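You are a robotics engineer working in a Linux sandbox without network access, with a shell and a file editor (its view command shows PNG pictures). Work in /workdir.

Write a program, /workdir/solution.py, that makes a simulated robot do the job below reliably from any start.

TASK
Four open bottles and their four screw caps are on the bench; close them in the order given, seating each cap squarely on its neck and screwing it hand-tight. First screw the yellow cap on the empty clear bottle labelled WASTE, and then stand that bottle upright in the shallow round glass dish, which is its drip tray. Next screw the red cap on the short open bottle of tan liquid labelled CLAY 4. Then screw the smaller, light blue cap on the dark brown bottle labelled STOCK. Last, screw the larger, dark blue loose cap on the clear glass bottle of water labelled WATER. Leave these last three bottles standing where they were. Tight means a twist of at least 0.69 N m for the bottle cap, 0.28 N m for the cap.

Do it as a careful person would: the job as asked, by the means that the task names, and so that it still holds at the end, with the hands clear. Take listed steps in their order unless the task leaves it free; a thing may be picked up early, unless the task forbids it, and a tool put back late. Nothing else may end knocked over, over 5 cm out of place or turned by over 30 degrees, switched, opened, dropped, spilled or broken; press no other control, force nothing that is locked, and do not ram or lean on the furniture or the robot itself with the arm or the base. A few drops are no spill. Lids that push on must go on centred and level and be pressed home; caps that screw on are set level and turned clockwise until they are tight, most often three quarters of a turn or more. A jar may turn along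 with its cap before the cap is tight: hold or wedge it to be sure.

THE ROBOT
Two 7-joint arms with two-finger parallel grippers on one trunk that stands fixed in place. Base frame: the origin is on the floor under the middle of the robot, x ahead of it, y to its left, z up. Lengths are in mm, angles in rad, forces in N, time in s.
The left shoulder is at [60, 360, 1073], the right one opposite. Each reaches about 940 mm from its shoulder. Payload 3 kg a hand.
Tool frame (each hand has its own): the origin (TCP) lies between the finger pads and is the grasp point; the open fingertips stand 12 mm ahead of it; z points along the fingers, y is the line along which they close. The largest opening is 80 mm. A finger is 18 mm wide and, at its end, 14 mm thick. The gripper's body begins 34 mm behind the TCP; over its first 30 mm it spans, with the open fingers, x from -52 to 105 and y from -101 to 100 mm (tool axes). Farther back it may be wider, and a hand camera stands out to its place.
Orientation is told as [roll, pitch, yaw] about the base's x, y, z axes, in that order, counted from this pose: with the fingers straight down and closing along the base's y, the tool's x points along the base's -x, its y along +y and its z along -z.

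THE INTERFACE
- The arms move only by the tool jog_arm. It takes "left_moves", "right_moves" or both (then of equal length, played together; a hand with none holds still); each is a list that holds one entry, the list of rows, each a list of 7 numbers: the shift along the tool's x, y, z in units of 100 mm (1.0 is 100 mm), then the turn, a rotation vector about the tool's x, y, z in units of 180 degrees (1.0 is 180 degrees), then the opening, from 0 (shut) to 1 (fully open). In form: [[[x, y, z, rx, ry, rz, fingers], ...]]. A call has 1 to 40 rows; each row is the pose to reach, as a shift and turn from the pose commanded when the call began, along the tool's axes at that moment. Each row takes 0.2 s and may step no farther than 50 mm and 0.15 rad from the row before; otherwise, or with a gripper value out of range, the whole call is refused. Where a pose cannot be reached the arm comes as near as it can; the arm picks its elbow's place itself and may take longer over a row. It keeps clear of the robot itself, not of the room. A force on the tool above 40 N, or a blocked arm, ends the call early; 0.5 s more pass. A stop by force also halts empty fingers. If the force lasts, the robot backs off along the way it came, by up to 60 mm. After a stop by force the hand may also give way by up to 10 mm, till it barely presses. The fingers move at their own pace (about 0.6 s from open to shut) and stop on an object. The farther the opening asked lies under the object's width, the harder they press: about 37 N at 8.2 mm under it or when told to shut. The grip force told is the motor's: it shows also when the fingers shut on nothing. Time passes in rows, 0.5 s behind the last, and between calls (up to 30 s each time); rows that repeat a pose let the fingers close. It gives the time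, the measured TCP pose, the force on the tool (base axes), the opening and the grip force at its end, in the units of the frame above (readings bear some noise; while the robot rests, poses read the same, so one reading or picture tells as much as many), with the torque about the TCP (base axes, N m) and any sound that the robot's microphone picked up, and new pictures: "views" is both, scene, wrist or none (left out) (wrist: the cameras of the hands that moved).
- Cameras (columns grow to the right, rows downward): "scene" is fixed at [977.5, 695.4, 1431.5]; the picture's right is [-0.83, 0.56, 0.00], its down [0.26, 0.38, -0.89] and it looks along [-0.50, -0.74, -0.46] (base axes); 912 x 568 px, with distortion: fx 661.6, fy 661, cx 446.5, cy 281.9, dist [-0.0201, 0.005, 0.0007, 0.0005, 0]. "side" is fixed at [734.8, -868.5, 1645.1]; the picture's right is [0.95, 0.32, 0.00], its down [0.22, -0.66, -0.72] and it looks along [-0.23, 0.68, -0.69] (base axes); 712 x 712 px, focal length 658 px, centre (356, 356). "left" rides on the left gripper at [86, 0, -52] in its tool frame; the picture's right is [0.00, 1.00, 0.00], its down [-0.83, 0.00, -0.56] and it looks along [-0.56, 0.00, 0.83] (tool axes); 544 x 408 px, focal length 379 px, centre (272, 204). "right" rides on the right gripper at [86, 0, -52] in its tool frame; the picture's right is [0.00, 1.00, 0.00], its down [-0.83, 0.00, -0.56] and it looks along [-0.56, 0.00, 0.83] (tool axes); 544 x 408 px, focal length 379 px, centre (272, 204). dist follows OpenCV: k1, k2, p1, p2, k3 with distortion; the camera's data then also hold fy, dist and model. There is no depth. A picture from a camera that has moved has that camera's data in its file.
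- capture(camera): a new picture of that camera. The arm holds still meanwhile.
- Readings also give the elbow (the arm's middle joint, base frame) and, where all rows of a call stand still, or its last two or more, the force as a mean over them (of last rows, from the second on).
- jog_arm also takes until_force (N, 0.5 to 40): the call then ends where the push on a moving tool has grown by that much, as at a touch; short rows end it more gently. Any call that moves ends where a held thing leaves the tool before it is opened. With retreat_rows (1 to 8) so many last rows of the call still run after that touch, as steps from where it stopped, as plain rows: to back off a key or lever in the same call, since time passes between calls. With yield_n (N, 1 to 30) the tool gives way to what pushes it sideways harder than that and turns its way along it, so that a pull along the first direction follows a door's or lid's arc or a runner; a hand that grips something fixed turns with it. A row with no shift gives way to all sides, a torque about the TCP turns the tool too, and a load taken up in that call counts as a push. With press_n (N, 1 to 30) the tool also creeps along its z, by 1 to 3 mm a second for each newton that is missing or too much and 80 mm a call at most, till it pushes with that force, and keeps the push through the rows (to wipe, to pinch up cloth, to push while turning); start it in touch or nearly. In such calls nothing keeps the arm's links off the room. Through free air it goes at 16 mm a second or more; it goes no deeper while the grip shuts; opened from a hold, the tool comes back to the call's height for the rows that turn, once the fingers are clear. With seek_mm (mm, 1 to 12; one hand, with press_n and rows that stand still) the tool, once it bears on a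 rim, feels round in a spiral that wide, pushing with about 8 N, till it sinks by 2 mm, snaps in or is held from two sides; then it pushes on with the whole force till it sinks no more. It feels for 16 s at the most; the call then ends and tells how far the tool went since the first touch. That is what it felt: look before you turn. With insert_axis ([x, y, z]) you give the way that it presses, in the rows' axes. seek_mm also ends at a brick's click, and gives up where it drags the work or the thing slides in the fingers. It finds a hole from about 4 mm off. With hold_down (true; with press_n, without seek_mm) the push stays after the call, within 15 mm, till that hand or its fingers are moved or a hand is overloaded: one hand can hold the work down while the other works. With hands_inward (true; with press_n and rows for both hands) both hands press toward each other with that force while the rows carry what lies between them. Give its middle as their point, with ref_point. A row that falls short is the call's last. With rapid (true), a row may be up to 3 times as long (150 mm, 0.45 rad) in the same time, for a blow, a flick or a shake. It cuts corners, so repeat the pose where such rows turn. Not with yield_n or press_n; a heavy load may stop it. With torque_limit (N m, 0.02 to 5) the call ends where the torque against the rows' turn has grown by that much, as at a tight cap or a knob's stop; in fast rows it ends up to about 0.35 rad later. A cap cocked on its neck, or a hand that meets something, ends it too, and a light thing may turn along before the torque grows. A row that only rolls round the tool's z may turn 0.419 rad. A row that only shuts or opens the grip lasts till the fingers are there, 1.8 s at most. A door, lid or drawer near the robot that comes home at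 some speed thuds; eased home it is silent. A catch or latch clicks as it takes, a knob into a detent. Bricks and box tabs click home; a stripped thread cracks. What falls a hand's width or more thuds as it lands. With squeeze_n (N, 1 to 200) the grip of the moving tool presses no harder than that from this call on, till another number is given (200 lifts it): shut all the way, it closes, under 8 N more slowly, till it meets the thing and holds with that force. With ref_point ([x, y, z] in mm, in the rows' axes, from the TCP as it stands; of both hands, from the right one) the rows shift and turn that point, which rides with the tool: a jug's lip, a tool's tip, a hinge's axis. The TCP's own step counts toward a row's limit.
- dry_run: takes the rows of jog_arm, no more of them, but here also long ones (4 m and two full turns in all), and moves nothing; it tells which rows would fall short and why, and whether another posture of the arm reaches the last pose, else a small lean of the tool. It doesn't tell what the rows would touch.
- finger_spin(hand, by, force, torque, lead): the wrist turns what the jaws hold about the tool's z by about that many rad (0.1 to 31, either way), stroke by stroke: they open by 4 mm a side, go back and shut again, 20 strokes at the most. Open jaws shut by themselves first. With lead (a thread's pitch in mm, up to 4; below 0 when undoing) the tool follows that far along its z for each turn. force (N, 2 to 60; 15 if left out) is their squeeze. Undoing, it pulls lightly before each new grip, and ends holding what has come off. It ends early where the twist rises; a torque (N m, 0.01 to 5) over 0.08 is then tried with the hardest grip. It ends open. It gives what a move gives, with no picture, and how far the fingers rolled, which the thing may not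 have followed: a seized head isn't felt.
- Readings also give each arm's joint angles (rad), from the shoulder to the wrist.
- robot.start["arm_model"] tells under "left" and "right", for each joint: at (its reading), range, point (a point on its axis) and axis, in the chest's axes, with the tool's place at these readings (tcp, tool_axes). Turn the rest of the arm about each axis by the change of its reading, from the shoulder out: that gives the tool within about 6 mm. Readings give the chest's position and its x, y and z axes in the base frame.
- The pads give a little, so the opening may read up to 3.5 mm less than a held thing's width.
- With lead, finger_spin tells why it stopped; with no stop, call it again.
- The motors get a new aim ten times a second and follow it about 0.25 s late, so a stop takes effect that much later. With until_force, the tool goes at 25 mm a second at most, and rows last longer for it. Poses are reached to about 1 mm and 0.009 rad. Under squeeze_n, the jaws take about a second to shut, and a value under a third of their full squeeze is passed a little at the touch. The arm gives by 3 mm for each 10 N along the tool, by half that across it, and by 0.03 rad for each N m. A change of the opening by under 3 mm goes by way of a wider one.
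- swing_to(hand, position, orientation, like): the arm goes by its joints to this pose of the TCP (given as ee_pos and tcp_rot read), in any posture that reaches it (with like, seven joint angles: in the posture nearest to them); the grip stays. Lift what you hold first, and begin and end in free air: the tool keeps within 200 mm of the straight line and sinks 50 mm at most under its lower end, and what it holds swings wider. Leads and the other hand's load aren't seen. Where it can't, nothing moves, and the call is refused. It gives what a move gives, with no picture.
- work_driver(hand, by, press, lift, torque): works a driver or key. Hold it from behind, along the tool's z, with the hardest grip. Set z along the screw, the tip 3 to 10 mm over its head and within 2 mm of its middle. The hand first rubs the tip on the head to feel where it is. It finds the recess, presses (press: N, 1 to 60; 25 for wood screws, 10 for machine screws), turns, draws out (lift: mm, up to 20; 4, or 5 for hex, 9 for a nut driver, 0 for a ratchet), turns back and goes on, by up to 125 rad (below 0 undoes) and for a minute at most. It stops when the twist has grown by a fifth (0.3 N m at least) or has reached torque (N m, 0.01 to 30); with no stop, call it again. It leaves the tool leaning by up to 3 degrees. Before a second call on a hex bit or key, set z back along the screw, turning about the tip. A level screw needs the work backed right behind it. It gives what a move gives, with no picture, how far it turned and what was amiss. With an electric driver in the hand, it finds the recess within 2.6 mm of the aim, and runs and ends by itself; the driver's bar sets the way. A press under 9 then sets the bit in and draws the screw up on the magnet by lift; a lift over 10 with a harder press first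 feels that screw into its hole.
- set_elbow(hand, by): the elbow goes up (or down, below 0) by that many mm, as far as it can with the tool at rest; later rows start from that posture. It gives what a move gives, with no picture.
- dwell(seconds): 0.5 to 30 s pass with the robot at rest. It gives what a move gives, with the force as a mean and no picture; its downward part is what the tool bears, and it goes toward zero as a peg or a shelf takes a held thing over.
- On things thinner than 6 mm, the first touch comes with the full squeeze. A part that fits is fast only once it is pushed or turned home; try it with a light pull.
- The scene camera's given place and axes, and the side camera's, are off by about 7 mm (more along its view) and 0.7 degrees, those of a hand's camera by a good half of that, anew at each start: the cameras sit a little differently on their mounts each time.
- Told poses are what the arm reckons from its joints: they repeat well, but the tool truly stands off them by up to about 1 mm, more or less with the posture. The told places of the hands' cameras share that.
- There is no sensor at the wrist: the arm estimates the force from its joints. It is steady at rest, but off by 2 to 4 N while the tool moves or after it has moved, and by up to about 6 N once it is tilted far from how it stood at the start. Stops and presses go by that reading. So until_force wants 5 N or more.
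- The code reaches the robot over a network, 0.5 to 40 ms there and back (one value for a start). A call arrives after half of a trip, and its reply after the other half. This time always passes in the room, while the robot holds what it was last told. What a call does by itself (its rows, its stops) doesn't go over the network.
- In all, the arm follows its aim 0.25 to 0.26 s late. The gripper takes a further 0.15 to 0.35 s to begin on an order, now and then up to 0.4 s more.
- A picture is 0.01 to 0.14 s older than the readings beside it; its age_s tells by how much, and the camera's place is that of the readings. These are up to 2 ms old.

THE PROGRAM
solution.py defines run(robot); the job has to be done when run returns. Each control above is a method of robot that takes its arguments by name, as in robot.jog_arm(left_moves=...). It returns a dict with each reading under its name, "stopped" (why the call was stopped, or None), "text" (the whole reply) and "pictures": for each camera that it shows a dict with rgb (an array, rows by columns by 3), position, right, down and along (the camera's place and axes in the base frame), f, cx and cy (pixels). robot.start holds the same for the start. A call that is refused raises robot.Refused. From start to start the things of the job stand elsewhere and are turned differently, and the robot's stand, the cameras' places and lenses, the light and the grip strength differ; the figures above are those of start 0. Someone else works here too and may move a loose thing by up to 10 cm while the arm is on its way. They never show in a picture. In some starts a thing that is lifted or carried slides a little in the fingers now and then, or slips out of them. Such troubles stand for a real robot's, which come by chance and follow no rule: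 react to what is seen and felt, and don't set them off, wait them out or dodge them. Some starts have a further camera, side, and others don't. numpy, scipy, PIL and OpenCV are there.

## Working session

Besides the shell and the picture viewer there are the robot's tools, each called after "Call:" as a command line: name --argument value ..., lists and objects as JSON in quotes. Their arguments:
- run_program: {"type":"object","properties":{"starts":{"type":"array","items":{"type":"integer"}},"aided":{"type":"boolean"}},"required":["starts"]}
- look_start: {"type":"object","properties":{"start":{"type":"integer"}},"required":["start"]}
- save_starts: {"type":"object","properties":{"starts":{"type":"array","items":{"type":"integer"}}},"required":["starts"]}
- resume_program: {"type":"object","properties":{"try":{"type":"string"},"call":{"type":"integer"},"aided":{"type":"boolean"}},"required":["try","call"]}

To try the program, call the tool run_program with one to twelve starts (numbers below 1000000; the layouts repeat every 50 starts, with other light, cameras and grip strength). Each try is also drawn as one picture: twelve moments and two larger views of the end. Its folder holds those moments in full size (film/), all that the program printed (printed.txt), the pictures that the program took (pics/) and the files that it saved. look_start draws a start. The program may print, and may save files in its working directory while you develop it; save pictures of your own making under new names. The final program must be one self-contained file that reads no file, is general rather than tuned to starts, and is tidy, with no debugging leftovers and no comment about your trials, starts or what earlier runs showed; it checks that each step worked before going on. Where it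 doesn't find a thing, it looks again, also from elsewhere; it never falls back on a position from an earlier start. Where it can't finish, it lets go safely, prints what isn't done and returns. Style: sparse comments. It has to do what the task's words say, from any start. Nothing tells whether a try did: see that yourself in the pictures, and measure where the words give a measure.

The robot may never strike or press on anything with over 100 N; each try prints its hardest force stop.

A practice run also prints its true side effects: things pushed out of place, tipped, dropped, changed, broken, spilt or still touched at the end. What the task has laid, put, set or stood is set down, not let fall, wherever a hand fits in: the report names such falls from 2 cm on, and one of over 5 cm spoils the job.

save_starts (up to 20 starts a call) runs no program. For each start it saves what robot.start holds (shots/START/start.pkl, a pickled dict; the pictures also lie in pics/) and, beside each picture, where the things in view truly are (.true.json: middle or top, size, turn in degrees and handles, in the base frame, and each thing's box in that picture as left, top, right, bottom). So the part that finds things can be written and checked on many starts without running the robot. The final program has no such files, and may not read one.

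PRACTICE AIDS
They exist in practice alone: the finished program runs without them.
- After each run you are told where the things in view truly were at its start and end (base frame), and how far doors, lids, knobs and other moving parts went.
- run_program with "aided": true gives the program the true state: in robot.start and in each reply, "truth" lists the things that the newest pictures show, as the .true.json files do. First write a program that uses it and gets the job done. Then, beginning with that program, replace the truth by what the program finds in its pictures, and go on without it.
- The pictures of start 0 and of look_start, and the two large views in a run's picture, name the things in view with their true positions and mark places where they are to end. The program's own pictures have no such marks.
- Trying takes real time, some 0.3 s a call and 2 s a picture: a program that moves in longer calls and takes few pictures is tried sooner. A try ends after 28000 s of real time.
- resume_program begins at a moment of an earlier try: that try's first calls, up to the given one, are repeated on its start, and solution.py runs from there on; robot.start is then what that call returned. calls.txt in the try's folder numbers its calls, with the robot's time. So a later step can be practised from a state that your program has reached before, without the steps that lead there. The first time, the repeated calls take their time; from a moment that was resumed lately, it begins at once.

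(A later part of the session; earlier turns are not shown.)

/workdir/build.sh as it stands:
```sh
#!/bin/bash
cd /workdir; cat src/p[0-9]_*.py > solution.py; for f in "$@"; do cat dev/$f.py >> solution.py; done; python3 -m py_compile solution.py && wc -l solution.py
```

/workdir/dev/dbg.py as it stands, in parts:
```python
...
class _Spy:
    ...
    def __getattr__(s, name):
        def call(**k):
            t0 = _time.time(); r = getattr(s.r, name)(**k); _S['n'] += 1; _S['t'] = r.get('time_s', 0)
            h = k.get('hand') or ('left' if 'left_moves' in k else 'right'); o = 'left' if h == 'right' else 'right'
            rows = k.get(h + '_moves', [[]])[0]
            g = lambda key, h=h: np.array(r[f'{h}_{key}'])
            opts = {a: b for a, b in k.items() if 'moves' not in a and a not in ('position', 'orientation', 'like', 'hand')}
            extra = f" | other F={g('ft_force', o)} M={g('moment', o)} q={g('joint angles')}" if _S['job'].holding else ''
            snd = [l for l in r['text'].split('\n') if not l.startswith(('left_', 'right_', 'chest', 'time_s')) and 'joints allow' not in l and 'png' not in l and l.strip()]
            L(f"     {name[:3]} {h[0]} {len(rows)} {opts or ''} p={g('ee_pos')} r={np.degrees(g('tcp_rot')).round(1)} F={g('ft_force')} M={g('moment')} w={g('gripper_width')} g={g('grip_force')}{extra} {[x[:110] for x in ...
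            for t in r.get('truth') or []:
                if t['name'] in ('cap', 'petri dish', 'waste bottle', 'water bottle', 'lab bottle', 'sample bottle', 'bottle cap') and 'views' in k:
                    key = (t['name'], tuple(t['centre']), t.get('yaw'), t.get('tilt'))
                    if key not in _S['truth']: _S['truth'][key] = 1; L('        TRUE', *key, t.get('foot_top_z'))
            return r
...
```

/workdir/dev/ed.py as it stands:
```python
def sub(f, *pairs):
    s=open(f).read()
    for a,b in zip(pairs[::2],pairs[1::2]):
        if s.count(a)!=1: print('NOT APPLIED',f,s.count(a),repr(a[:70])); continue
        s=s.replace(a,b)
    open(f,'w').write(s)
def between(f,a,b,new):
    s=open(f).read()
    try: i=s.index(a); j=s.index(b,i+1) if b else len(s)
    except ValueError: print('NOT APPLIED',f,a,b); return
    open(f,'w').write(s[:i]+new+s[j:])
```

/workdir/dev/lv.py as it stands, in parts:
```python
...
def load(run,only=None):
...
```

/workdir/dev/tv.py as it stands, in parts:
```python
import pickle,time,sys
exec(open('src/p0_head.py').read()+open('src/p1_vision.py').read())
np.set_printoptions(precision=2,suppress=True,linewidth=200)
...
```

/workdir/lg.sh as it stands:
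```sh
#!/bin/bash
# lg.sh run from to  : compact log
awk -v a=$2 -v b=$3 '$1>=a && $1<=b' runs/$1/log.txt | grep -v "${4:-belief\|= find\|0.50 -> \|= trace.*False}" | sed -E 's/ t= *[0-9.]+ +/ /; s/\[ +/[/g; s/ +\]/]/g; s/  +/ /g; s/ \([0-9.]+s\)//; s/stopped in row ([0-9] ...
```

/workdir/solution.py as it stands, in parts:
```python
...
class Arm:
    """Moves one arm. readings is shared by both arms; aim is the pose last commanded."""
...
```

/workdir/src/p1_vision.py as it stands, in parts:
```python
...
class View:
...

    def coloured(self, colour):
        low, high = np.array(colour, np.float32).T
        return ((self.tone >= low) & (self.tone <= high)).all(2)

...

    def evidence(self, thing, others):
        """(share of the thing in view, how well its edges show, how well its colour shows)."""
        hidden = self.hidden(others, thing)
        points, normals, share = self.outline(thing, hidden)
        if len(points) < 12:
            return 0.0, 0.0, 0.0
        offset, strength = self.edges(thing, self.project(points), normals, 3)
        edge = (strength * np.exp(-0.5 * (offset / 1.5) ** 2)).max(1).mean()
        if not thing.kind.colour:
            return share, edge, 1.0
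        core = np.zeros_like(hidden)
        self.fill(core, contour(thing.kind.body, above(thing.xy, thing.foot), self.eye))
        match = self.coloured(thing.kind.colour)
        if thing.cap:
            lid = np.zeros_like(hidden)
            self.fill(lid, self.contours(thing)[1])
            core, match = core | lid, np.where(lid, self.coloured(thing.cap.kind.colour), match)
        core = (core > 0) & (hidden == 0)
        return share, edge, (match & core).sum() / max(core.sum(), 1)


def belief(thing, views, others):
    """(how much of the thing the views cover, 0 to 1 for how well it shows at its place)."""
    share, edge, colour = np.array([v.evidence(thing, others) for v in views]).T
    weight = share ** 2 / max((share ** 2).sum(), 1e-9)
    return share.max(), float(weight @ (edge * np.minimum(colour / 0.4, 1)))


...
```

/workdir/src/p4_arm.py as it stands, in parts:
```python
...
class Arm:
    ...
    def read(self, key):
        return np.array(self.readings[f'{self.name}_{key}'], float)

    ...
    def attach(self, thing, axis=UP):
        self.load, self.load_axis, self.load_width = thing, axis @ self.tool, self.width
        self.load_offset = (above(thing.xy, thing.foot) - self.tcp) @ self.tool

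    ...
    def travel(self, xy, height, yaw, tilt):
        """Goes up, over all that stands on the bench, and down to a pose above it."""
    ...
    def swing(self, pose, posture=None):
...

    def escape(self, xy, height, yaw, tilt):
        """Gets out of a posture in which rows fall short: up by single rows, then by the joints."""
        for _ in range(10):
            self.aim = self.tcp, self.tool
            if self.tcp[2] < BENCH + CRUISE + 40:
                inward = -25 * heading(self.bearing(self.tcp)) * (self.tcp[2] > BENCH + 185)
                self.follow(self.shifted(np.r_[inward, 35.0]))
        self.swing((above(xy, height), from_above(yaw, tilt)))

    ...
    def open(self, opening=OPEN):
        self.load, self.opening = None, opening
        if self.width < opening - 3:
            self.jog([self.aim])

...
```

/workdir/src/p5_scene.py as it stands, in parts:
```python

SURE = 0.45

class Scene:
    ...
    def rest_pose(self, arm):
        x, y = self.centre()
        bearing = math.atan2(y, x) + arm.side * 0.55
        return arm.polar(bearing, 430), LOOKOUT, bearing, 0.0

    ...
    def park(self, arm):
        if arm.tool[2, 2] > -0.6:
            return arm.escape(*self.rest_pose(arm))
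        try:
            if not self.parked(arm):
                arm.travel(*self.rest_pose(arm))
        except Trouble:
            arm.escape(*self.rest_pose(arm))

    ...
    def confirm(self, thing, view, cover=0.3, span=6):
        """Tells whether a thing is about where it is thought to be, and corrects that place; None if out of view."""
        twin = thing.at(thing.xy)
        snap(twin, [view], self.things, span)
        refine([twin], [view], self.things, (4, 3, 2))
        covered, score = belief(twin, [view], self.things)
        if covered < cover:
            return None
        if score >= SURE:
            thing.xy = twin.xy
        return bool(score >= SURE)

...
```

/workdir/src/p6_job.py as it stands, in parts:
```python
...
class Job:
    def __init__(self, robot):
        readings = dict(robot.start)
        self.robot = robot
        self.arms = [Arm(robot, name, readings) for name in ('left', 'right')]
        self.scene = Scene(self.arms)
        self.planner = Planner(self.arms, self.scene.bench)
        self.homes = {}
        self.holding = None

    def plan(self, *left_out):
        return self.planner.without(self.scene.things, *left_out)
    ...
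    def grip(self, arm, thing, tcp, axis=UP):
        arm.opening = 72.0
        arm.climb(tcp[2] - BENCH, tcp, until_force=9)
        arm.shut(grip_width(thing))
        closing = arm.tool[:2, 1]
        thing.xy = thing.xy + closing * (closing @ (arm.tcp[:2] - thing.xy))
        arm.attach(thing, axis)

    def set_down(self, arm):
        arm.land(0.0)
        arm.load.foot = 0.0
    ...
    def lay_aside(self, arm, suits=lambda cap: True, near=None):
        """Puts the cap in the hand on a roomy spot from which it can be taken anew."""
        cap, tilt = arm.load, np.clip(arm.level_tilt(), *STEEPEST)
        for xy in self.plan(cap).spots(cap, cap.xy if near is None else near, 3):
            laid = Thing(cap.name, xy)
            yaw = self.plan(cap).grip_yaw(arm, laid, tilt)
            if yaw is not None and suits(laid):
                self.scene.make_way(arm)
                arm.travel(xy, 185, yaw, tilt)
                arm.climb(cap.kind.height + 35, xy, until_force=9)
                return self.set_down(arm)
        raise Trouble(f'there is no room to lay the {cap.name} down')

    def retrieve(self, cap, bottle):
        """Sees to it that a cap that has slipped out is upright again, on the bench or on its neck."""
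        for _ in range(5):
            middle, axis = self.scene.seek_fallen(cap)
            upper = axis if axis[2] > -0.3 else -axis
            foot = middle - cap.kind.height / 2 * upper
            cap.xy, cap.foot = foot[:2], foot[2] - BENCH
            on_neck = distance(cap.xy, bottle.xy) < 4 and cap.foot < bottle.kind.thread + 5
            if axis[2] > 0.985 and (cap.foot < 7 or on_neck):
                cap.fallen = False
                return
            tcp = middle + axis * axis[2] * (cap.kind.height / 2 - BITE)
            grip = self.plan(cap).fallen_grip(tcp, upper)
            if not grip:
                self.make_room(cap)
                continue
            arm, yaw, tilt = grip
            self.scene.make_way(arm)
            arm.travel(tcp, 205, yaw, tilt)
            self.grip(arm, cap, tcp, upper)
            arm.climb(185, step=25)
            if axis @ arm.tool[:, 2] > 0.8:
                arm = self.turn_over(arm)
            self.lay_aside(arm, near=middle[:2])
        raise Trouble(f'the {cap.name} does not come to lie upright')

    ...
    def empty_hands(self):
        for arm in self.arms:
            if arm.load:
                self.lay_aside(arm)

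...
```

```bash
cd /workdir && python3 - <<'EOF'
import pickle,glob,numpy as np
np.set_printoptions(precision=2,suppress=True)
s=pickle.load(open(sorted(glob.glob('shots/*/start.pkl'))[0],'rb'))
for k in ('left','right'):
    m=s['arm_model'][k]; print(k); 
    for kk in m: print(kk,np.array(m[kk]).tolist())
EOF
head -c 600 runs/014_start28/calls.txt; grep -h "joint [0-9] at its end" runs/01[1-4]*/log.txt | grep -o "joint [0-9] at its end" | sort | uniq -c; grep -l "joint [0-9] at its end" runs/*/log.txt; grep -h " q=" runs/014_start9/log.txt | sed -E 's/^ *([0-9]+).* (jog|swi) ([lr]) .*p=(\[[^]]*\]).* q=(\[[^]]*\]).*/\1 \2 \3 \4 \5/' | awk 'NR%6==0' | head -40
```

```text
left
at [0.14713, -0.2042, 0.11572, 1.90084, 0.02391, 1.44461, 0.25709]
range [[-2.86234, 2.86234], [-1.72788, 1.72788], [-2.86234, 2.86234], [0.10472, 3.03687], [-2.86234, 2.86234], [-0.57596, 3.12414], [-3.64774, 2.07694]]
point [[60.0, 360.0, 0.0], [60.0, 360.0, 0.0], [-3.4, 369.4, 309.4], [74.6, 348.2, 326.1], [452.6, 246.7, 359.2], [452.6, 246.7, 359.2], [537.6, 224.3, 252.1]]
axis [[0.0, 0.0, -1.0], [0.1466, 0.9892, 0.0], [0.2005, -0.0297, -0.9792], [0.2574, 0.966, 0.0234], [-0.9592, 0.2526, 0.1268], [0.2546, 0.9671, -0.0003], [0.001, 0.0, 1.0]]
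slides [False, False, False, False, False, False, False]
tcp [537.5, 224.3, 152.1]
tool_axes [[-1.0, 0.0004, 0.001], [0.0004, 1.0, 0.0], [-0.001, 0.0, -1.0]]
right
at [0.21677, -0.21502, 0.13579, 1.81305, 0.0288, 1.54147, 0.34872]
range [[-2.86234, 2.86234], [-1.72788, 1.72788], [-2.86234, 2.86234], [0.10472, 3.03687], [-2.86234, 2.86234], [-0.57596, 3.12414], [-3.64774, 2.07694]]
point [[60.0, -360.0, 0.0], [60.0, -360.0, 0.0], [-5.9, -374.5, 308.7], [69.7, -346.4, 326.2], [431.9, -212.2, 397.5], [431.9, -212.2, 397.5], [514.6, -182.2, 290.5]]
axis [[0.0, 0.0, 1.0], [-0.2151, 0.9766, 0.0], [-0.2085, -0.0459, 0.977], [-0.3423, 0.9392, -0.0289], [0.9394, 0.3415, -0.029], [-0.3416, 0.9398, -0.0001], [0.0003, 0.0, -1.0]]
slides [False, False, False, False, False, False, False]
tcp [514.7, -182.2, 190.5]
tool_axes [[-1.0, 0.0, -0.0003], [0.0, 1.0, 0.0], [0.0003, 0.0, -1.0]]
1 3.3 s jog_arm
2 5.0 s jog_arm
3 5.9 s jog_arm
4 7.3 s jog_arm
5 8.2 s jog_arm
6 9.6 s jog_arm
7 10.6 s jog_arm
8 11.7 s jog_arm
9 12.7 s jog_arm
10 16.9 s jog_arm
11 19.8 s jog_arm
12 21.3 s jog_arm
13 22.3 s jog_arm
14 23.6 s jog_arm
15 24.6 s jog_arm
16 32.9 s jog_arm
17 33.6 s jog_arm
18 34.5 s jog_arm
19 37.9 s jog_arm
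20 38.9 s jog_arm
21 40.5 s jog_arm
22 41.5 s jog_arm
23 43.0 s jog_arm
24 44.0 s jog_arm
25 46.0 s jog_arm
26 46.9 s jog_arm
27 51.5 s jog_arm
28 54.2 s jog_arm
29 58.7 s jog_arm
30 59.6 s jog_arm
31 62.8 s jog_arm
32 63.8 s jog_arm
33 65.3 s jog_arm
34 66.2 s jog_arm
35      11 joint 1 at its end
runs/009_start6/log.txt
runs/010_start6/log.txt
runs/014_start28/log.txt
74 jog l [648.  -21.9 967.1] [ 1.01  0.57 -0.26  1.94 -1.98  1.13 -0.52]
80 jog r [ 653.8  -22.6 1036.3] [ 0.21  0.47  0.38  1.54 -0.18  1.17  1.15]
86 jog r [ 654.   -22.8 1036. ] [ 0.21  0.47  0.37  1.54 -0.18  1.16  1.15]
92 jog r [ 654.9  -22.5 1035.2] [ 0.17  0.48  0.43  1.53 -0.21  1.17  0.67]
98 jog r [ 655.   -23.1 1035. ] [ 0.2   0.48  0.39  1.54 -0.19  1.16  0.91]
104 jog r [ 655.1  -19.6 1034.7] [ 0.07  0.52  0.57  1.52 -0.29  1.19 -0.36]
110 jog r [ 655.1  -20.3 1084.9] [ 0.09  0.48  0.56  1.44 -0.26  1.3  -0.29]
116 swi l [ 463.1  508.7 1289.8] [-0.28 -0.37 -0.05  1.9  -0.02  1.62  0.02]
220 jog r [636.2 153.9 957.9] [ 0.53  0.96  0.61  1.48 -2.15  1.65 -0.9 ]
226 jog l [ 641.3  152.9 1011.2] [-0.02  0.36  0.44  1.76 -0.29  1.19 -0.68]
232 jog l [ 641.1  151.1 1010.4] [0.07 0.34 0.27 1.77 0.05 1.16 0.84]
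238 jog l [ 640.8  151.8 1010. ] [ 0.04  0.38  0.33  1.71 -0.09  1.25  0.23]
244 jog l [ 641.2  152.2 1010. ] [ 0.04  0.38  0.35  1.7  -0.14  1.26  0.02]
250 swi r [ 314.4 -706.  1290.1] [-0.75 -0.38 -0.15  1.9  -0.05  1.61  0.05]
286 jog l [ 661.9 -155.2  958.1] [0.3  0.74 0.4  1.67 2.49 0.78 0.2 ]
292 jog r [ 664.3 -158.9 1037.2] [ 0.23  0.3   0.1   1.76 -0.03  1.08 -0.85]
298 jog r [ 664.6 -159.6 1035.9] [ 0.21  0.3   0.12  1.76 -0.04  1.08 -0.85]
304 jog r [ 664.8 -158.1 1034.7] [ 0.02  0.32  0.34  1.76 -0.12  1.08 -2.54]
310 jog r [ 665.  -158.4 1034.6] [ 0.03  0.32  0.32  1.75 -0.11  1.09 -2.38]
316 jog r [ 418.7 -665.4 1260.1] [-0.49 -0.27 -0.18  1.88 -0.04  1.53 -0.41]
362 swi l [ 568.6 -275.1 1200.1] [ 1.25  0.5  -0.45  1.42 -2.51  0.31 -0.4 ]
368 jog r [ 639.6 -329.5 1100.8] [-0.02  0.08  0.07  1.89 -0.01  1.18 -0.17]
374 jog r [ 639.9 -328.8 1037.2] [-0.01  0.13  0.07  1.99 -0.01  1.02 -0.17]
380 jog r [ 641.8 -329.3 1037. ] [-0.01  0.13  0.06  1.99 -0.    1.02 -0.17]
386 jog r [ 641.6 -331.1 1036.3] [ 0.03  0.13  0.02  1.99 -0.01  1.01  0.52]
392 jog r [ 303.8 -715.1 1289.7] [-0.41 -0.41 -0.42  1.89 -0.17  1.63  0.16]
```

```bash
cd /workdir && cp solution.py /tmp/solution_014.py && W=150 ./lg.sh 014_start28 50 136 | grep " l [0-9]* p=\|swi\|TROUBLE" | cut -c1-110 | head -50; cat > dev/e8.py <<'EOF'


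def run(robot):
    np.set_printoptions(precision=2, suppress=True)
    arm = Arm(robot, 'left', dict(robot.start)) if 'arm_model' in robot.start else None
    print(robot.start['left_joint angles'], robot.start['left_elbow'], robot.start['right_joint angles'], arm)
    r = robot.swing_to(hand='left', position=robot.start['left_ee_pos'], orientation=robot.start['left_tcp_rot'], like=[-0.4, -0.37, -0.05, 1.9, -0.02, 1.62, 0.02])
    print(r['text'])
EOF
./build.sh e8
```

```text
 50 l 19 p=[716.4 -26.8 1095.4] r=[0. 0.2 29.3] F=[-0.7 0.8 0.2] M=[-0.01 -0.28 -0.12] w=56.0 g=33.8
 51 !! TROUBLE hover Trouble('the WASTE bottle is no longer where it was')
 52 l 17 p=[444.1 551.4 1289.7] r=[0.1 -0.1 26.7] F=[-0.3 0.9 0.1] M=[-0.13 -0.17 0.04] w=56.0 g=34.0
 53 l 11 p=[633.3 147.8 1289.8] r=[0. 7.1 -20.4] F=[-0.7 2. 0.7] M=[0.04 -0.29 -0.03] w=56.0 g=34.1
 55 l 11 p=[439.7 560.7 1289.6] r=[-0.1 -0.1 28.1] F=[-1.1 0.1 0.7] M=[-0.06 -0.22 -0.02] w=56.0 g=33.6
 59 l 9 p=[680.5 439.7 1085.1] r=[0. 0.1 7.4] F=[-0.6 0.7 0.1] M=[-0.07 -0.37 -0.15] w=56.0 g=34.2
 63 l 1 p=[679.7 439.3 919.1] r=[0.1 0. 7.4] F=[-1. 0.8 1.6] M=[-0.08 -0.13 -0.08] w=72.1 g=0.0
 64 l 7 p=[679.7 440.3 1085.2] r=[0.1 -0.1 7.4] F=[-0.1 0.4 -0.3] M=[-0.12 -0.34 0.07] w=72.1 g=0.0
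 68 l 24 p=[716. -25.6 1095.9] r=[-0.1 0. 29.5] F=[-0.6 1.9 -0.7] M=[-0.45 -0.22 -0.17] w=56.0 g=34.1
 69 !! TROUBLE hover Trouble('the WASTE bottle is no longer where it was')
 70 l 17 p=[444.8 552.9 1289.1] r=[-0.3 0.2 26.3] F=[-0.7 -0.7 0.4] M=[-0.07 -0.35 -0.01] w=56.0 g=33.9
 71 l 11 p=[634. 151. 1290.4] r=[0. 6.8 -20.2] F=[-0.2 0.1 0.6] M=[-0.11 -0.3 0.01] w=56.0 g=34.0
 72 l 1 p=[634.4 146.8 1289.8] r=[0. 6.8 -20.2] F=[0.1 1.5 0.9] M=[-0.06 -0.13 0.03] w=56.0 g=33.6
 74 l 11 p=[439.9 560. 1289.] r=[-0.1 0. 28.] F=[-1. 0.6 1.1] M=[-0.14 -0.24 0.01] w=56.0 g=33.4
 78 l 9 p=[680.5 438.1 1084.1] r=[-0.2 -0.2 7.6] F=[-1.2 0.5 -0.1] M=[-0.15 -0.18 -0.07] w=56.0 g=34.1
 79 l 1 p=[679.5 440. 1085.6] r=[0.3 0. 7.1] F=[-0.9 -0.1 0.] M=[-0.15 -0.33 -0.07] w=56.0 g=34.4
 83 l 1 p=[678.4 441.2 918.5] r=[0.3 0. 7.1] F=[-0.7 0.9 1.1] M=[-0.13 -0.3 -0.04] w=72.1 g=0.1
 84 l 7 p=[679.7 441.6 1084.7] r=[0.1 0.5 7.2] F=[-1.2 0.4 -0.5] M=[-0.05 -0.23 0.09] w=72.1 g=0.1
 88 l 24 p=[718.6 -26.2 1096.7] r=[-0.1 0.1 29.5] F=[0.5 2.4 0.3] M=[-0.29 0.01 -0.15] w=56.0 g=34.2
 89 l 1 p=[716.4 -26.5 1094.4] r=[-0.1 0.3 29.5] F=[0.5 1.4 0.] M=[0.01 -0.04 -0.19] w=56.0 g=33.4
 90 !! TROUBLE hover Trouble('the WASTE bottle is no longer where it was')
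 91 l 17 p=[445.4 550.3 1290.5] r=[0. 0.3 26.6] F=[-1.2 0.2 0.] M=[-0.04 -0.24 -0.03] w=56.0 g=33.9
 92 l 11 p=[634.2 149.1 1290.4] r=[-0.1 7.1 -19.9] F=[0. 0. 0.6] M=[-0.03 -0.15 -0.23] w=56.0 g=33.6
 94 l 11 p=[439.6 560.3 1290.2] r=[0.2 0.2 28.] F=[-0.2 0.7 -0.2] M=[-0.14 -0.01 -0.07] w=56.0 g=34.3
 99 l 9 p=[678.6 439.2 1085.2] r=[0.1 0.5 7.4] F=[-1.1 0.7 0.7] M=[-0.06 -0.16 0.06] w=56.0 g=34.4
104 l 1 p=[680.4 439.6 918.6] r=[-0.1 0.4 7.4] F=[-0.3 0.5 1.4] M=[0.04 -0.17 -0.02] w=71.8 g=0.1
105 l 7 p=[680. 440.4 1085.8] r=[-0.1 0.3 7.5] F=[-1.2 0.3 -0.1] M=[0.1 -0.25 -0.07] w=71.8 g=0.1
109 l 24 p=[715.6 -25.7 1094.7] r=[0.1 0.5 29.3] F=[-1.2 0.4 -0.7] M=[-0.11 -0.24 -0.16] w=56.0 g=34.4
110 !! TROUBLE hover Trouble('the WASTE bottle is no longer where it was')
111 l 17 p=[445.9 551.2 1290.7] r=[-0.2 0.1 26.7] F=[-0.3 0.8 0.1] M=[-0.02 -0.29 0.13] w=56.0 g=33.7
112 l 11 p=[633.7 149.2 1289.7] r=[-0.1 6.9 -20.3] F=[-1.3 0.4 0.1] M=[0. -0.23 0.03] w=56.0 g=33.7
114 l 11 p=[440.6 561.9 1290.6] r=[0.1 0.2 28.] F=[-0.4 0.4 0.2] M=[-0.13 -0.17 -0.1] w=56.0 g=33.6
119 l 9 p=[680.5 440.8 1084.5] r=[0.1 0.4 7.2] F=[-0.5 0.9 0.9] M=[0.02 -0.33 -0.14] w=56.0 g=34.1
123 l 1 p=[679.8 440.4 919.] r=[0.1 0.5 7.2] F=[-1.7 1. 1.5] M=[-0.25 -0.49 -0.02] w=71.8 g=0.1
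124 l 7 p=[679.1 440.8 1084.8] r=[0.1 0.4 7.2] F=[-0.6 2.2 -0.3] M=[-0.24 -0.15 0.02] w=71.8 g=0.0
128 l 24 p=[716. -24.5 1095.9] r=[-0.1 0.4 29.4] F=[-0.1 1.4 0.2] M=[-0.25 -0.19 -0.3] w=56.0 g=34.3
129 !! TROUBLE hover Trouble('the WASTE bottle is no longer where it was')
130 l 17 p=[444.2 552.1 1289.8] r=[0. 0. 26.6] F=[-0.2 1.2 0.6] M=[-0.26 -0.11 -0.25] w=56.0 g=34.4
131 l 11 p=[634.9 148.7 1290.2] r=[-0.2 6.9 -20.1] F=[-0.4 1.8 0.3] M=[-0.29 -0.05 -0.04] w=56.0 g=34.1
133 l 11 p=[441.1 561.8 1288.9] r=[-0.1 0.3 28.1] F=[-1.6 1.2 1.] M=[-0.26 -0.39 -0.2] w=56.0 g=33.9
1801 solution.py
```

Call:
resume_program --try "014_start28" --call 136

```text
start 28: the program ran to its end; ended at 342 s after 1 calls; force stops 0; side effects: waste bottle/cap is still touched; picture: runs/015_start28/film.png
truly, at the start (base frame, mm): waste bottle middle [717.0, -26.0, 970.0], turned -84.0 degrees; petri dish middle [687.0, -357.0, 907.0], turned 79.0 degrees; sample bottle middle [741.0, 132.0, 957.0], turned 145.0 degrees; lab bottle middle [841.0, 17.0, 968.0], turned 63.0 degrees; water bottle middle [803.0, -199.0, 970.0], turned -68.0 degrees; bottle cap middle [680.0, 230.0, 915.0], turned -90.0 degrees; bottle cap middle [750.0, 310.0, 913.0], turned -90.0 degrees; bottle cap middle [670.0, -230.0, 913.0], turned -90.0 degrees; cap middle [670.0, -110.0, 913.0], turned -90.0 degrees
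truly, at the end (base frame, mm): waste bottle middle [717.0, -26.0, 970.0], turned -84.0 degrees; petri dish middle [687.0, -357.0, 907.0], turned 79.0 degrees; sample bottle middle [741.0, 132.0, 957.0], turned 145.0 degrees; lab bottle middle [841.0, 17.0, 968.0], turned 63.0 degrees; water bottle middle [803.0, -199.0, 970.0], turned -68.0 degrees; bottle cap middle [442.0, 562.0, 1283.0], turned -57.0 degrees
truly, parts that move: centrifuge mains switch turns from -12 (shut) to 12 (open) degrees: -12 at the start, -12 to -12 on the way, -12 at the end; centrifuge lid turns from 0 (shut) to 100 (open) degrees: -0 at the start, -0 to -0 on the way, -0 at the end
[0.789, -0.693, -0.831, 1.862, -0.496, 1.766, 0.476] [-9.0, 516.0, 1351.9] [-0.223, -0.389, -0.251, 1.904, -0.091, 1.613, 0.086] <<run_path>.Arm object at 0x7f6a0b9b6270>
time_s: 341.9
left_ee_pos: [440.8, 561.8, 1289.1]
left_tcp_rot: [-0.005, 0.005, 0.487]
left_ft_force: [0.8, 0.5, 0.1]
left_moment: [-0.07, 0.04, -0.12]
left_gripper_width: 56.0
left_grip_force: 33.7
left_joint angles: [-0.4, -0.367, -0.068, 1.894, -0.021, 1.62, 0.021]
left_elbow: [24.1, 351.0, 1396.9]
right_ee_pos: [427.9, -584.4, 1288.5]
right_tcp_rot: [0.0, -0.002, -0.545]
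right_ft_force: [-0.1, 0.8, -3.7]
right_moment: [-0.17, -0.08, -0.06]
right_gripper_width: 72.1
right_grip_force: 0.1
right_joint angles: [-0.223, -0.386, -0.25, 1.901, -0.093, 1.614, 0.086]
right_elbow: [11.9, -369.9, 1396.0]
chest position: [0.1, -0.2, 1072.8]
chest axes: [[1.0, 0.0, 0.0], [0.0, 1.0, 0.0], [0.0, 0.0, 1.0]]
```

```bash
cd /workdir && python3 - <<'EOF'
exec(open('dev/ed.py').read())
sub('src/p1_vision.py',
'''    def coloured(self, colour):
        low, high = np.array(colour, np.float32).T
''','''    def coloured(self, colour, slack=0.0):
        low, high = np.float32(np.transpose(colour) + slack * np.outer([-1, 1], [1, 1, 0]))
''',
'def evidence(self, thing, others):','def evidence(self, thing, others, slack):',
'match = self.coloured(thing.kind.colour)\n','match = self.coloured(thing.kind.colour, slack)\n',
'def belief(thing, views, others):','def belief(thing, views, others, slack=0.0):',
'v.evidence(thing, others) for','v.evidence(thing, others, slack) for')
sub('src/p5_scene.py',
'''        covered, score = belief(twin, [view], self.things)
        if covered < cover:''','''        covered, score = belief(twin, [view], self.things, slack=0.03)
        if covered < cover:''',
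'''                arm.travel(*self.rest_pose(arm))
        except''','''                arm.travel(*self.rest_pose(arm))
                arm.unwind()
        except''',
'SURE = 0.45','SURE = 0.5')
sub('src/p4_arm.py',
'''    def escape(self''','''    def unwind(self):
        """The elbow creeps sideways as the hand goes to and fro; this brings it upright again."""
        if abs(self.read('joint angles')[2]) > 0.45:
            self.swing(self.aim)

    def escape(self''')
sub('src/p6_job.py',
'''        self.holding = None

    def plan''','''        self.holding = self.taken_from = None

    def plan''',
'''        arm.attach(thing, axis)

    def set_down''','''        arm.attach(thing, axis)
        self.taken_from = thing.xy

    def set_down''',
'cap.xy if near is None else near','self.taken_from if near is None else near',
'self.lay_aside(arm, near=middle[:2])','self.lay_aside(arm)')
sub('dev/dbg.py','''g={g('grip_force')}{extra}''','''g={g('grip_force')} q3={g('joint angles')[2]:.1f}{extra}''')
EOF
grep -n "SURE" src/*.py; cat dev/gb.py; W=170 ./lg.sh 014_start9 122 175
```

```text
src/p5_scene.py:3:SURE = 0.5
src/p5_scene.py:85:            self.discover(KINDS, views, SURE)
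src/p5_scene.py:117:        if score >= SURE:
src/p5_scene.py:119:        return bool(score >= SURE)
exec(open('dev/lv.py').read().split("if __name__")[0])
for r in sorted(glob.glob('runs/01[01]_*')):
    D=pickle.load(open(r+'/views.pkl','rb'));ns=[d['n'] for d in D['views'] if d['load'] and 'bottle' in d['load']][:2]
    if not ns: continue
    V,_=load(r[5:],ns)
    for v in V.values():
        b=v.T[v.d['load']];cap=b.cap;mid=above(b.xy,b.top-cap.kind.height/2)
        m,p,ax=max([fit_cap(cap,mid-s*UP,UP,[v],[0*v.blocked]) for s in range(0,16,3)],key=lambda f:f[0])
        T=[t for t in v.d['truth'] if t['name']=='waste bottle']
        al=list(v.T.values())
        print(r[5:],v.d['n'],'%.2f'%m,p-mid,ax*127,T and (np.array(T[0]['centre'])-above(b.xy,b.foot+70),T[0]['tilt']),'dish',np.array(belief(v.T['dish'],[v],al)),'tilt %.0f'%math.degrees(math.asin(v.d['tool'][2,0])))
122 r 7 p=[528. -426.6 1289.3] r=[-0.2 7.1 -7.8] F=[1.5 0.7 -0.8] M=[-0.17 0.16 0.] w=71.8 g=0.0
123 r 2 view p=[528. -426.6 1289.3] r=[-0.2 7.1 -7.9] F=[0.9 0.4 -1.1] M=[-0.09 0.06 0.04] w=71.8 g=0.1
123 = route WASTE bottle@[650.93 -26.03]^0.0 [673.52 -569.33] (left, right) 32.00 -> Route(right tilt 0 off -0 lift 46.0 [650.93 -26.03]->[673.52 -569.33] n56) 
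123 >> carry WASTE bottle@[650.93 -26.03]^0.0 Route(right tilt 0 off -0 lift 46.0 [650.93 -26.03]->[673.52 -569.33] n56) dish@[673.52 -569.33]^0.0
123 >> grasp right WASTE bottle@[650.93 -26.03]^0.0 0.51 0.00
123 >> hover right WASTE bottle@[650.93 -26.03]^0.0 0.51 0.00
124 r 11 p=[649.2 -26.8 1095.7] r=[0.2 0.3 29.7] F=[0.1 1.5 -2.6] M=[-0.15 0.07 0.03] w=71.8 g=0.0
125 r 1 p=[650.1 -24.9 1097.8] r=[-0.1 -0.1 29.2] F=[0.9 1.5 -1.7] M=[-0.15 0.09 0.] w=71.8 g=0.0
126 r 2 view p=[650.1 -25. 1097.8] r=[-0.1 -0.1 29.2] F=[0.9 1.9 -1.7] M=[-0.16 0.09 0.01] w=71.8 g=0.1
126 = confirm WASTE bottle@[650.93 -26.03]^0.0 view126 -> True WASTE bottle@[651.92 -27.29]^0.0
126 >> grip right WASTE bottle@[651.92 -27.29]^0.0 [651.92 -27.29 1036.]
127 r 2 uf9 p=[650.7 -26.4 1035.3] r=[-0.1 0. 29.2] F=[0.4 1.7 0.6] M=[-0.15 -0.09 0.02] w=71.8 g=0.0
128 r 1 {'squeeze_n': 200.0} p=[651.2 -26.4 1035.9] r=[0. 0. 29.2] F=[0.8 1.9 -0.1] M=[-0.24 0. -0.08] w=56.0 g=40.1
129 r 6 p=[651.7 -27. 1082.] r=[0. 0. 29.2] F=[1.4 1.6 -3.] M=[-0.24 0.14 -0.08] w=56.0 g=40.5
130 r 40 p=[609.5 -109.7 1082.9] r=[-0.2 -0.3 24.1] F=[0.1 -0.5 -0.5] M=[0. 0.05 0.02] w=0.0 g=31.0 ['stopped in row 8 (right hand): the held thing left the tool; the com
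130 !! TROUBLE carry Trouble('the WASTE bottle slipped out of the fingers')
130 >> recover 
130 >> let_go left
130 >> let_go right
131 r 1 p=[609.9 -109.3 1082.4] r=[-0.1 -0.3 24.1] F=[0.4 -0.1 0.] M=[-0.03 -0.03 -0.05] w=72.1 g=0.0
132 r 16 p=[370.3 -658.1 1288.] r=[0.4 0. -43.7] F=[2.1 -0.3 -1.8] M=[0.1 0.28 0.02] w=72.1 g=0.2
133 r 1 p=[371.1 -658.1 1289.7] r=[-0.4 0.1 -43.7] F=[0.8 0.1 -1.3] M=[0.02 0.15 -0.03] w=72.1 g=0.1
133 >> stand_in_dish WASTE bottle@[610.52 -109.84]^0.0 dish@[673.52 -569.33]^0.0
133 >> review [610.52 -109.84]
133 >> overlook [610.52 -109.84] 0
134 l 13 p=[505.1 -22.3 1289.5] r=[0.2 6.9 -40.7] F=[-0.3 -0.2 -1.2] M=[0.12 -0.16 -0.11] w=72.1 g=0.0
135 l 1 p=[508.5 -22.6 1290.1] r=[0.2 6.9 -40.7] F=[-0.6 -0.8 0.1] M=[0.12 -0.19 -0.07] w=72.1 g=0.1
136 l 2 view p=[508.5 -22.5 1290.2] r=[0.2 6.9 -40.7] F=[-0.8 -0.8 -0.1] M=[0.12 -0.2 -0.08] w=72.1 g=0.1
136 TRUE waste bottle (631.0, -51.0, 970.0) 125.0 0 [900.0, 1040.0]
136 TRUE lab bottle (662.0, -159.0, 968.0) 157.0 0 [900.0, 1036.0]
136 TRUE bottle cap (631.0, -51.0, 1030.0) -61.0 0 [1017.0, 1043.0]
136 = trace WASTE bottle@[610.52 -109.84]^0.0 view136 150 -> True WASTE bottle@[630.8 -50.91]^0.0
136 >> review [673.52 -569.33] [630.8 -50.91] [652.16 -310.12]
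136 >> overlook [638.23 10.02] 0
137 l 3 p=[523.1 79.4 1289.7] r=[-0.2 6.9 -31.5] F=[0.2 -0.9 -0.3] M=[0.08 -0.05 -0.09] w=72.1 g=0.0
138 l 2 view p=[523. 79.2 1289.6] r=[-0.1 7. -31.1] F=[-0.2 0.8 -0.5] M=[-0.05 -0.07 -0.02] w=72.1 g=0.0
138 >> overlook [678.12 -227.9] 0
139 l 10 p=[465.2 505.9 1290.2] r=[0.1 0. 19.6] F=[-1.2 -0.4 -2.1] M=[0.03 -0.26 -0.02] w=72.1 g=0.1
140 r 11 p=[547.5 -256.1 1288.1] r=[-0.3 7.2 12.] F=[-0.3 -0.1 -1.8] M=[0.06 -0.07 0.06] w=72.1 g=0.1
141 r 1 p=[546.3 -256.1 1289.9] r=[0.3 6.9 12.] F=[0.1 0.4 -1.8] M=[0.02 0.05 0.] w=72.1 g=0.1
142 r 2 view p=[546.2 -256.2 1289.8] r=[0.3 7. 12.] F=[-0.2 0. -1.2] M=[0.07 0.03 0.03] w=72.1 g=0.0
142 = trace STOCK bottle@[706.88 -133.61]^0.0 view142 150 -> True STOCK bottle@[662.26 -160.29]^0.0
142 >> overlook [673.52 -569.33] 0
143 r 7 p=[546.3 -526. 1289.5] r=[0.4 7. -18.7] F=[0.8 1.2 -1.2] M=[-0.01 0.11 -0.04] w=72.1 g=0.2
144 r 2 view p=[546.6 -525.7 1289.3] r=[0.1 7. -18.6] F=[0.5 1.2 -1.2] M=[-0.01 0.05 -0.05] w=72.1 g=0.0
144 = route WASTE bottle@[630.64 -51.32]^0.0 [673.07 -569.41] (left, right) 32.00 -> Route(right tilt 0 off -0 lift 46.0 [630.64 -51.32]->[673.07 -569.41] n55) 
144 >> carry WASTE bottle@[630.64 -51.32]^0.0 Route(right tilt 0 off -0 lift 46.0 [630.64 -51.32]->[673.07 -569.41] n55) dish@[673.07 -569.41]^0.0
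144 >> grasp right WASTE bottle@[630.64 -51.32]^0.0 0.50 0.00
144 >> hover right WASTE bottle@[630.64 -51.32]^0.0 0.50 0.00
145 r 13 p=[630.8 -50. 1099.2] r=[0.2 -0.3 28.5] F=[1.9 0.8 -0.8] M=[-0.05 0.15 0.01] w=72.1 g=0.1
146 r 2 view p=[630.6 -50.3 1099.2] r=[0.3 -0.3 28.5] F=[1.9 1.2 -0.5] M=[-0.1 0.17 -0.05] w=72.1 g=0.1
146 = confirm WASTE bottle@[630.64 -51.32]^0.0 view146 -> True WASTE bottle@[631.64 -52.38]^0.0
146 >> grip right WASTE bottle@[631.64 -52.38]^0.0 [631.64 -52.38 1036.]
147 r 2 uf9 p=[632. -51.7 1037.] r=[0.3 -0.3 28.5] F=[0.7 1.5 0.3] M=[-0.09 0.06 0.1] w=72.1 g=0.2
148 r 1 {'squeeze_n': 200.0} p=[632. -51.6 1037.] r=[0.2 -0.3 28.5] F=[0.6 1.5 0.4] M=[-0.1 0.04 0.1] w=56.0 g=40.0
149 r 6 p=[631.6 -51.4 1084.1] r=[0.2 -0.3 28.5] F=[1. 1.9 -3.] M=[-0.13 0.21 -0.13] w=56.0 g=39.2
150 r 40 p=[674.1 -568.6 1082.2] r=[0.3 0.1 -18.7] F=[0.9 0.5 -3.6] M=[-0.06 0.15 -0.15] w=56.0 g=39.8
151 r 1 uf9 p=[673.6 -568.3 1068.1] r=[0.3 0. -18.7] F=[1.9 1. -2.6] M=[-0.02 0.17 0.02] w=56.0 g=39.8
152 r 2 view p=[673.6 -568.3 1068.] r=[0.3 0.1 -18.7] F=[1.7 0.9 -2.9] M=[0. 0.12 0.02] w=56.0 g=39.5
152 TRUE waste bottle (673.0, -567.0, 1001.0) 78.0 0 [931.0, 1071.0]
152 TRUE bottle cap (673.0, -568.0, 1061.0) -108.0 0 [1048.0, 1074.0]
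152 = gauge right view152 -> False 
152 = confirm dish@[673.07 -569.41]^0.0 view152 0.15 -> True dish@[673.28 -569.46]^0.0
153 r 3 p=[664.8 -561.4 1067.6] r=[0.3 0. -18.7] F=[2.1 0.6 -3.7] M=[0.07 0.14 0.05] w=56.0 g=40.1
154 r 1 uf8 p=[664.8 -561.3 1060.7] r=[0.3 0.1 -18.7] F=[1.4 -0.2 -2.8] M=[0.04 0.09 0.15] w=56.0 g=40.1
155 r 14 uf6.0 p=[665.1 -561.7 1050.6] r=[0.3 0.1 -18.7] F=[1.2 0.6 -0.3] M=[-0.01 0.12 0.05] w=56.0 g=39.7 ['TOUCH 9]
156 r 9 uf6.0 p=[665.2 -561.7 1050.5] r=[0.3 0.1 -18.7] F=[1.2 1. -0.4] M=[0. 0.02 0.1] w=56.0 g=39.9 ['TOUCH 4]
157 r 40 p=[603.9 -62.5 1082.2] r=[-0.3 -0.2 28.3] F=[1.4 0.3 -3.4] M=[0. 0.07 -0.02] w=56.0 g=39.7
158 r 2 p=[631.1 -50.3 1082.1] r=[-0.3 -0.2 28.3] F=[0.4 0.9 -3.4] M=[-0.09 -0.01 -0.06] w=56.0 g=39.7
159 r 1 uf9 p=[631.5 -50.7 1067.9] r=[-0.3 -0.2 28.3] F=[1.1 0.3 -3.1] M=[0.01 0.02 0.09] w=56.0 g=39.5
159 !! TROUBLE carry Trouble('the dish is no longer where it was')
159 >> recover 
159 >> let_go left
159 >> set_down right
160 r 1 uf8 p=[631. -50.6 1056.6] r=[-0.3 -0.2 28.3] F=[1.5 1.5 -2.] M=[-0.07 0.08 0.04] w=56.0 g=40.5
161 r 14 uf6.0 p=[631.7 -50.7 1037.4] r=[-0.3 -0.2 28.3] F=[1.5 0. -1.6] M=[0.06 0.15 0.02] w=56.0 g=40.0 ['TOUCH 13]
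161 >> let_go right
162 r 1 p=[631.7 -50.7 1037.6] r=[-0.3 -0.2 28.3] F=[1.3 0. 0.1] M=[0.05 0.11 0.] w=72.1 g=0.0
163 r 2 p=[630.7 -51.1 1085.] r=[0. 0.2 28.3] F=[0.8 0.3 -1.9] M=[0.09 0.05 -0.11] w=72.1 g=0.0
164 r 18 p=[371.4 -656. 1289.] r=[-0.2 0.1 -43.6] F=[0.9 0.9 -1.3] M=[-0.05 0.04 0.06] w=72.1 g=0.0
164 >> stand_in_dish WASTE bottle@[644.81 -51.06]^0.0 dish@[673.28 -569.46]^0.0
164 >> review [644.81 -51.06]
164 >> overlook [644.81 -51.06] 0
165 l 12 p=[532.6 26.4 1289.1] r=[0.1 6.7 -35.4] F=[0.5 0. -1.4] M=[0.16 0.04 -0.06] w=72.1 g=0.1
166 l 1 p=[534.9 25. 1290.1] r=[-0.1 7.2 -35.4] F=[0.2 0. -1.6] M=[0.16 -0.07 -0.13] w=72.1 g=0.1
167 l 2 view p=[535. 25. 1290.1] r=[-0.1 7.2 -35.4] F=[0.1 0.1 -0.8] M=[0.13 -0.08 -0.13] w=72.1 g=0.1
167 TRUE waste bottle (631.0, -52.0, 970.0) 125.0 0 [900.0, 1040.0]
167 TRUE bottle cap (631.0, -52.0, 1030.0) -61.0 0 [1017.0, 1043.0]
167 >> review [673.28 -569.46] [636.3 -55.3] [654.79 -312.38]
167 >> overlook [615.88 -3.31] 0
168 l 2 p=[504.1 68.6 1290.] r=[0. 6.9 -33.2] F=[-0.8 -0.5 -0.5] M=[0.07 -0.11 -0.11] w=72.1 g=0.0
169 l 1 p=[502.7 70.3 1290.] r=[0. 7. -33.2] F=[0.9 -0.4 -1.7] M=[0.1 0.05 -0.1] w=72.1 g=0.1
170 l 2 view p=[502.7 70.2 1290.1] r=[0. 7. -33.2] F=[1.6 0. -1.9] M=[0.01 0.1 -0.09] w=72.1 g=0.1
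170 >> overlook [661.87 -445.79] 0
171 l 11 p=[465.1 502.7 1290.8] r=[-0.1 0.1 19.4] F=[0.7 -0.4 -0.4] M=[0.03 -0.01 -0.04] w=72.1 g=0.1
172 r 7 p=[528.6 -427.4 1289.1] r=[0.1 7.2 -8.] F=[0.5 0. -1.6] M=[0.12 0.07 -0.04] w=72.1 g=0.0
173 r 2 view p=[528.7 -426.9 1289.3] r=[0.3 7.1 -8.1] F=[1.3 0.3 -1.5] M=[0.04 0.12 -0.03] w=72.1 g=0.0
173 = route WASTE bottle@[630.65 -51.67]^0.0 [673.63 -569.4] (left, right) 32.00 -> Route(right tilt 0 off -0 lift 46.0 [630.65 -51.67]->[673.63 -569.4] n55) 
173 >> carry WASTE bottle@[630.65 -51.67]^0.0 Route(right tilt 0 off -0 lift 46.0 [630.65 -51.67]->[673.63 -569.4] n55) dish@[673.63 -569.4]^0.0
173 >> grasp right WASTE bottle@[630.65 -51.67]^0.0 0.50 0.00
173 >> hover right WASTE bottle@[630.65 -51.67]^0.0 0.50 0.00
174 r 11 p=[630.9 -51. 1097.7] r=[0.1 0.2 28.2] F=[1.5 0.7 -0.3] M=[-0.01 0.16 0.] w=72.1 g=0.1
175 r 2 view p=[630.7 -51.9 1097.9] r=[0.1 0.2 28.1] F=[1.8 0.9 -0.6] M=[-0.04 0.2 -0.02] w=72.1 g=0.0
175 = confirm WASTE bottle@[630.65 -51.67]^0.0 view175 -> True WASTE bottle@[632. -52.87]^0.0
175 >> grip right WASTE bottle@[632. -52.87]^0.0 [632. -52.87 1036.]
```

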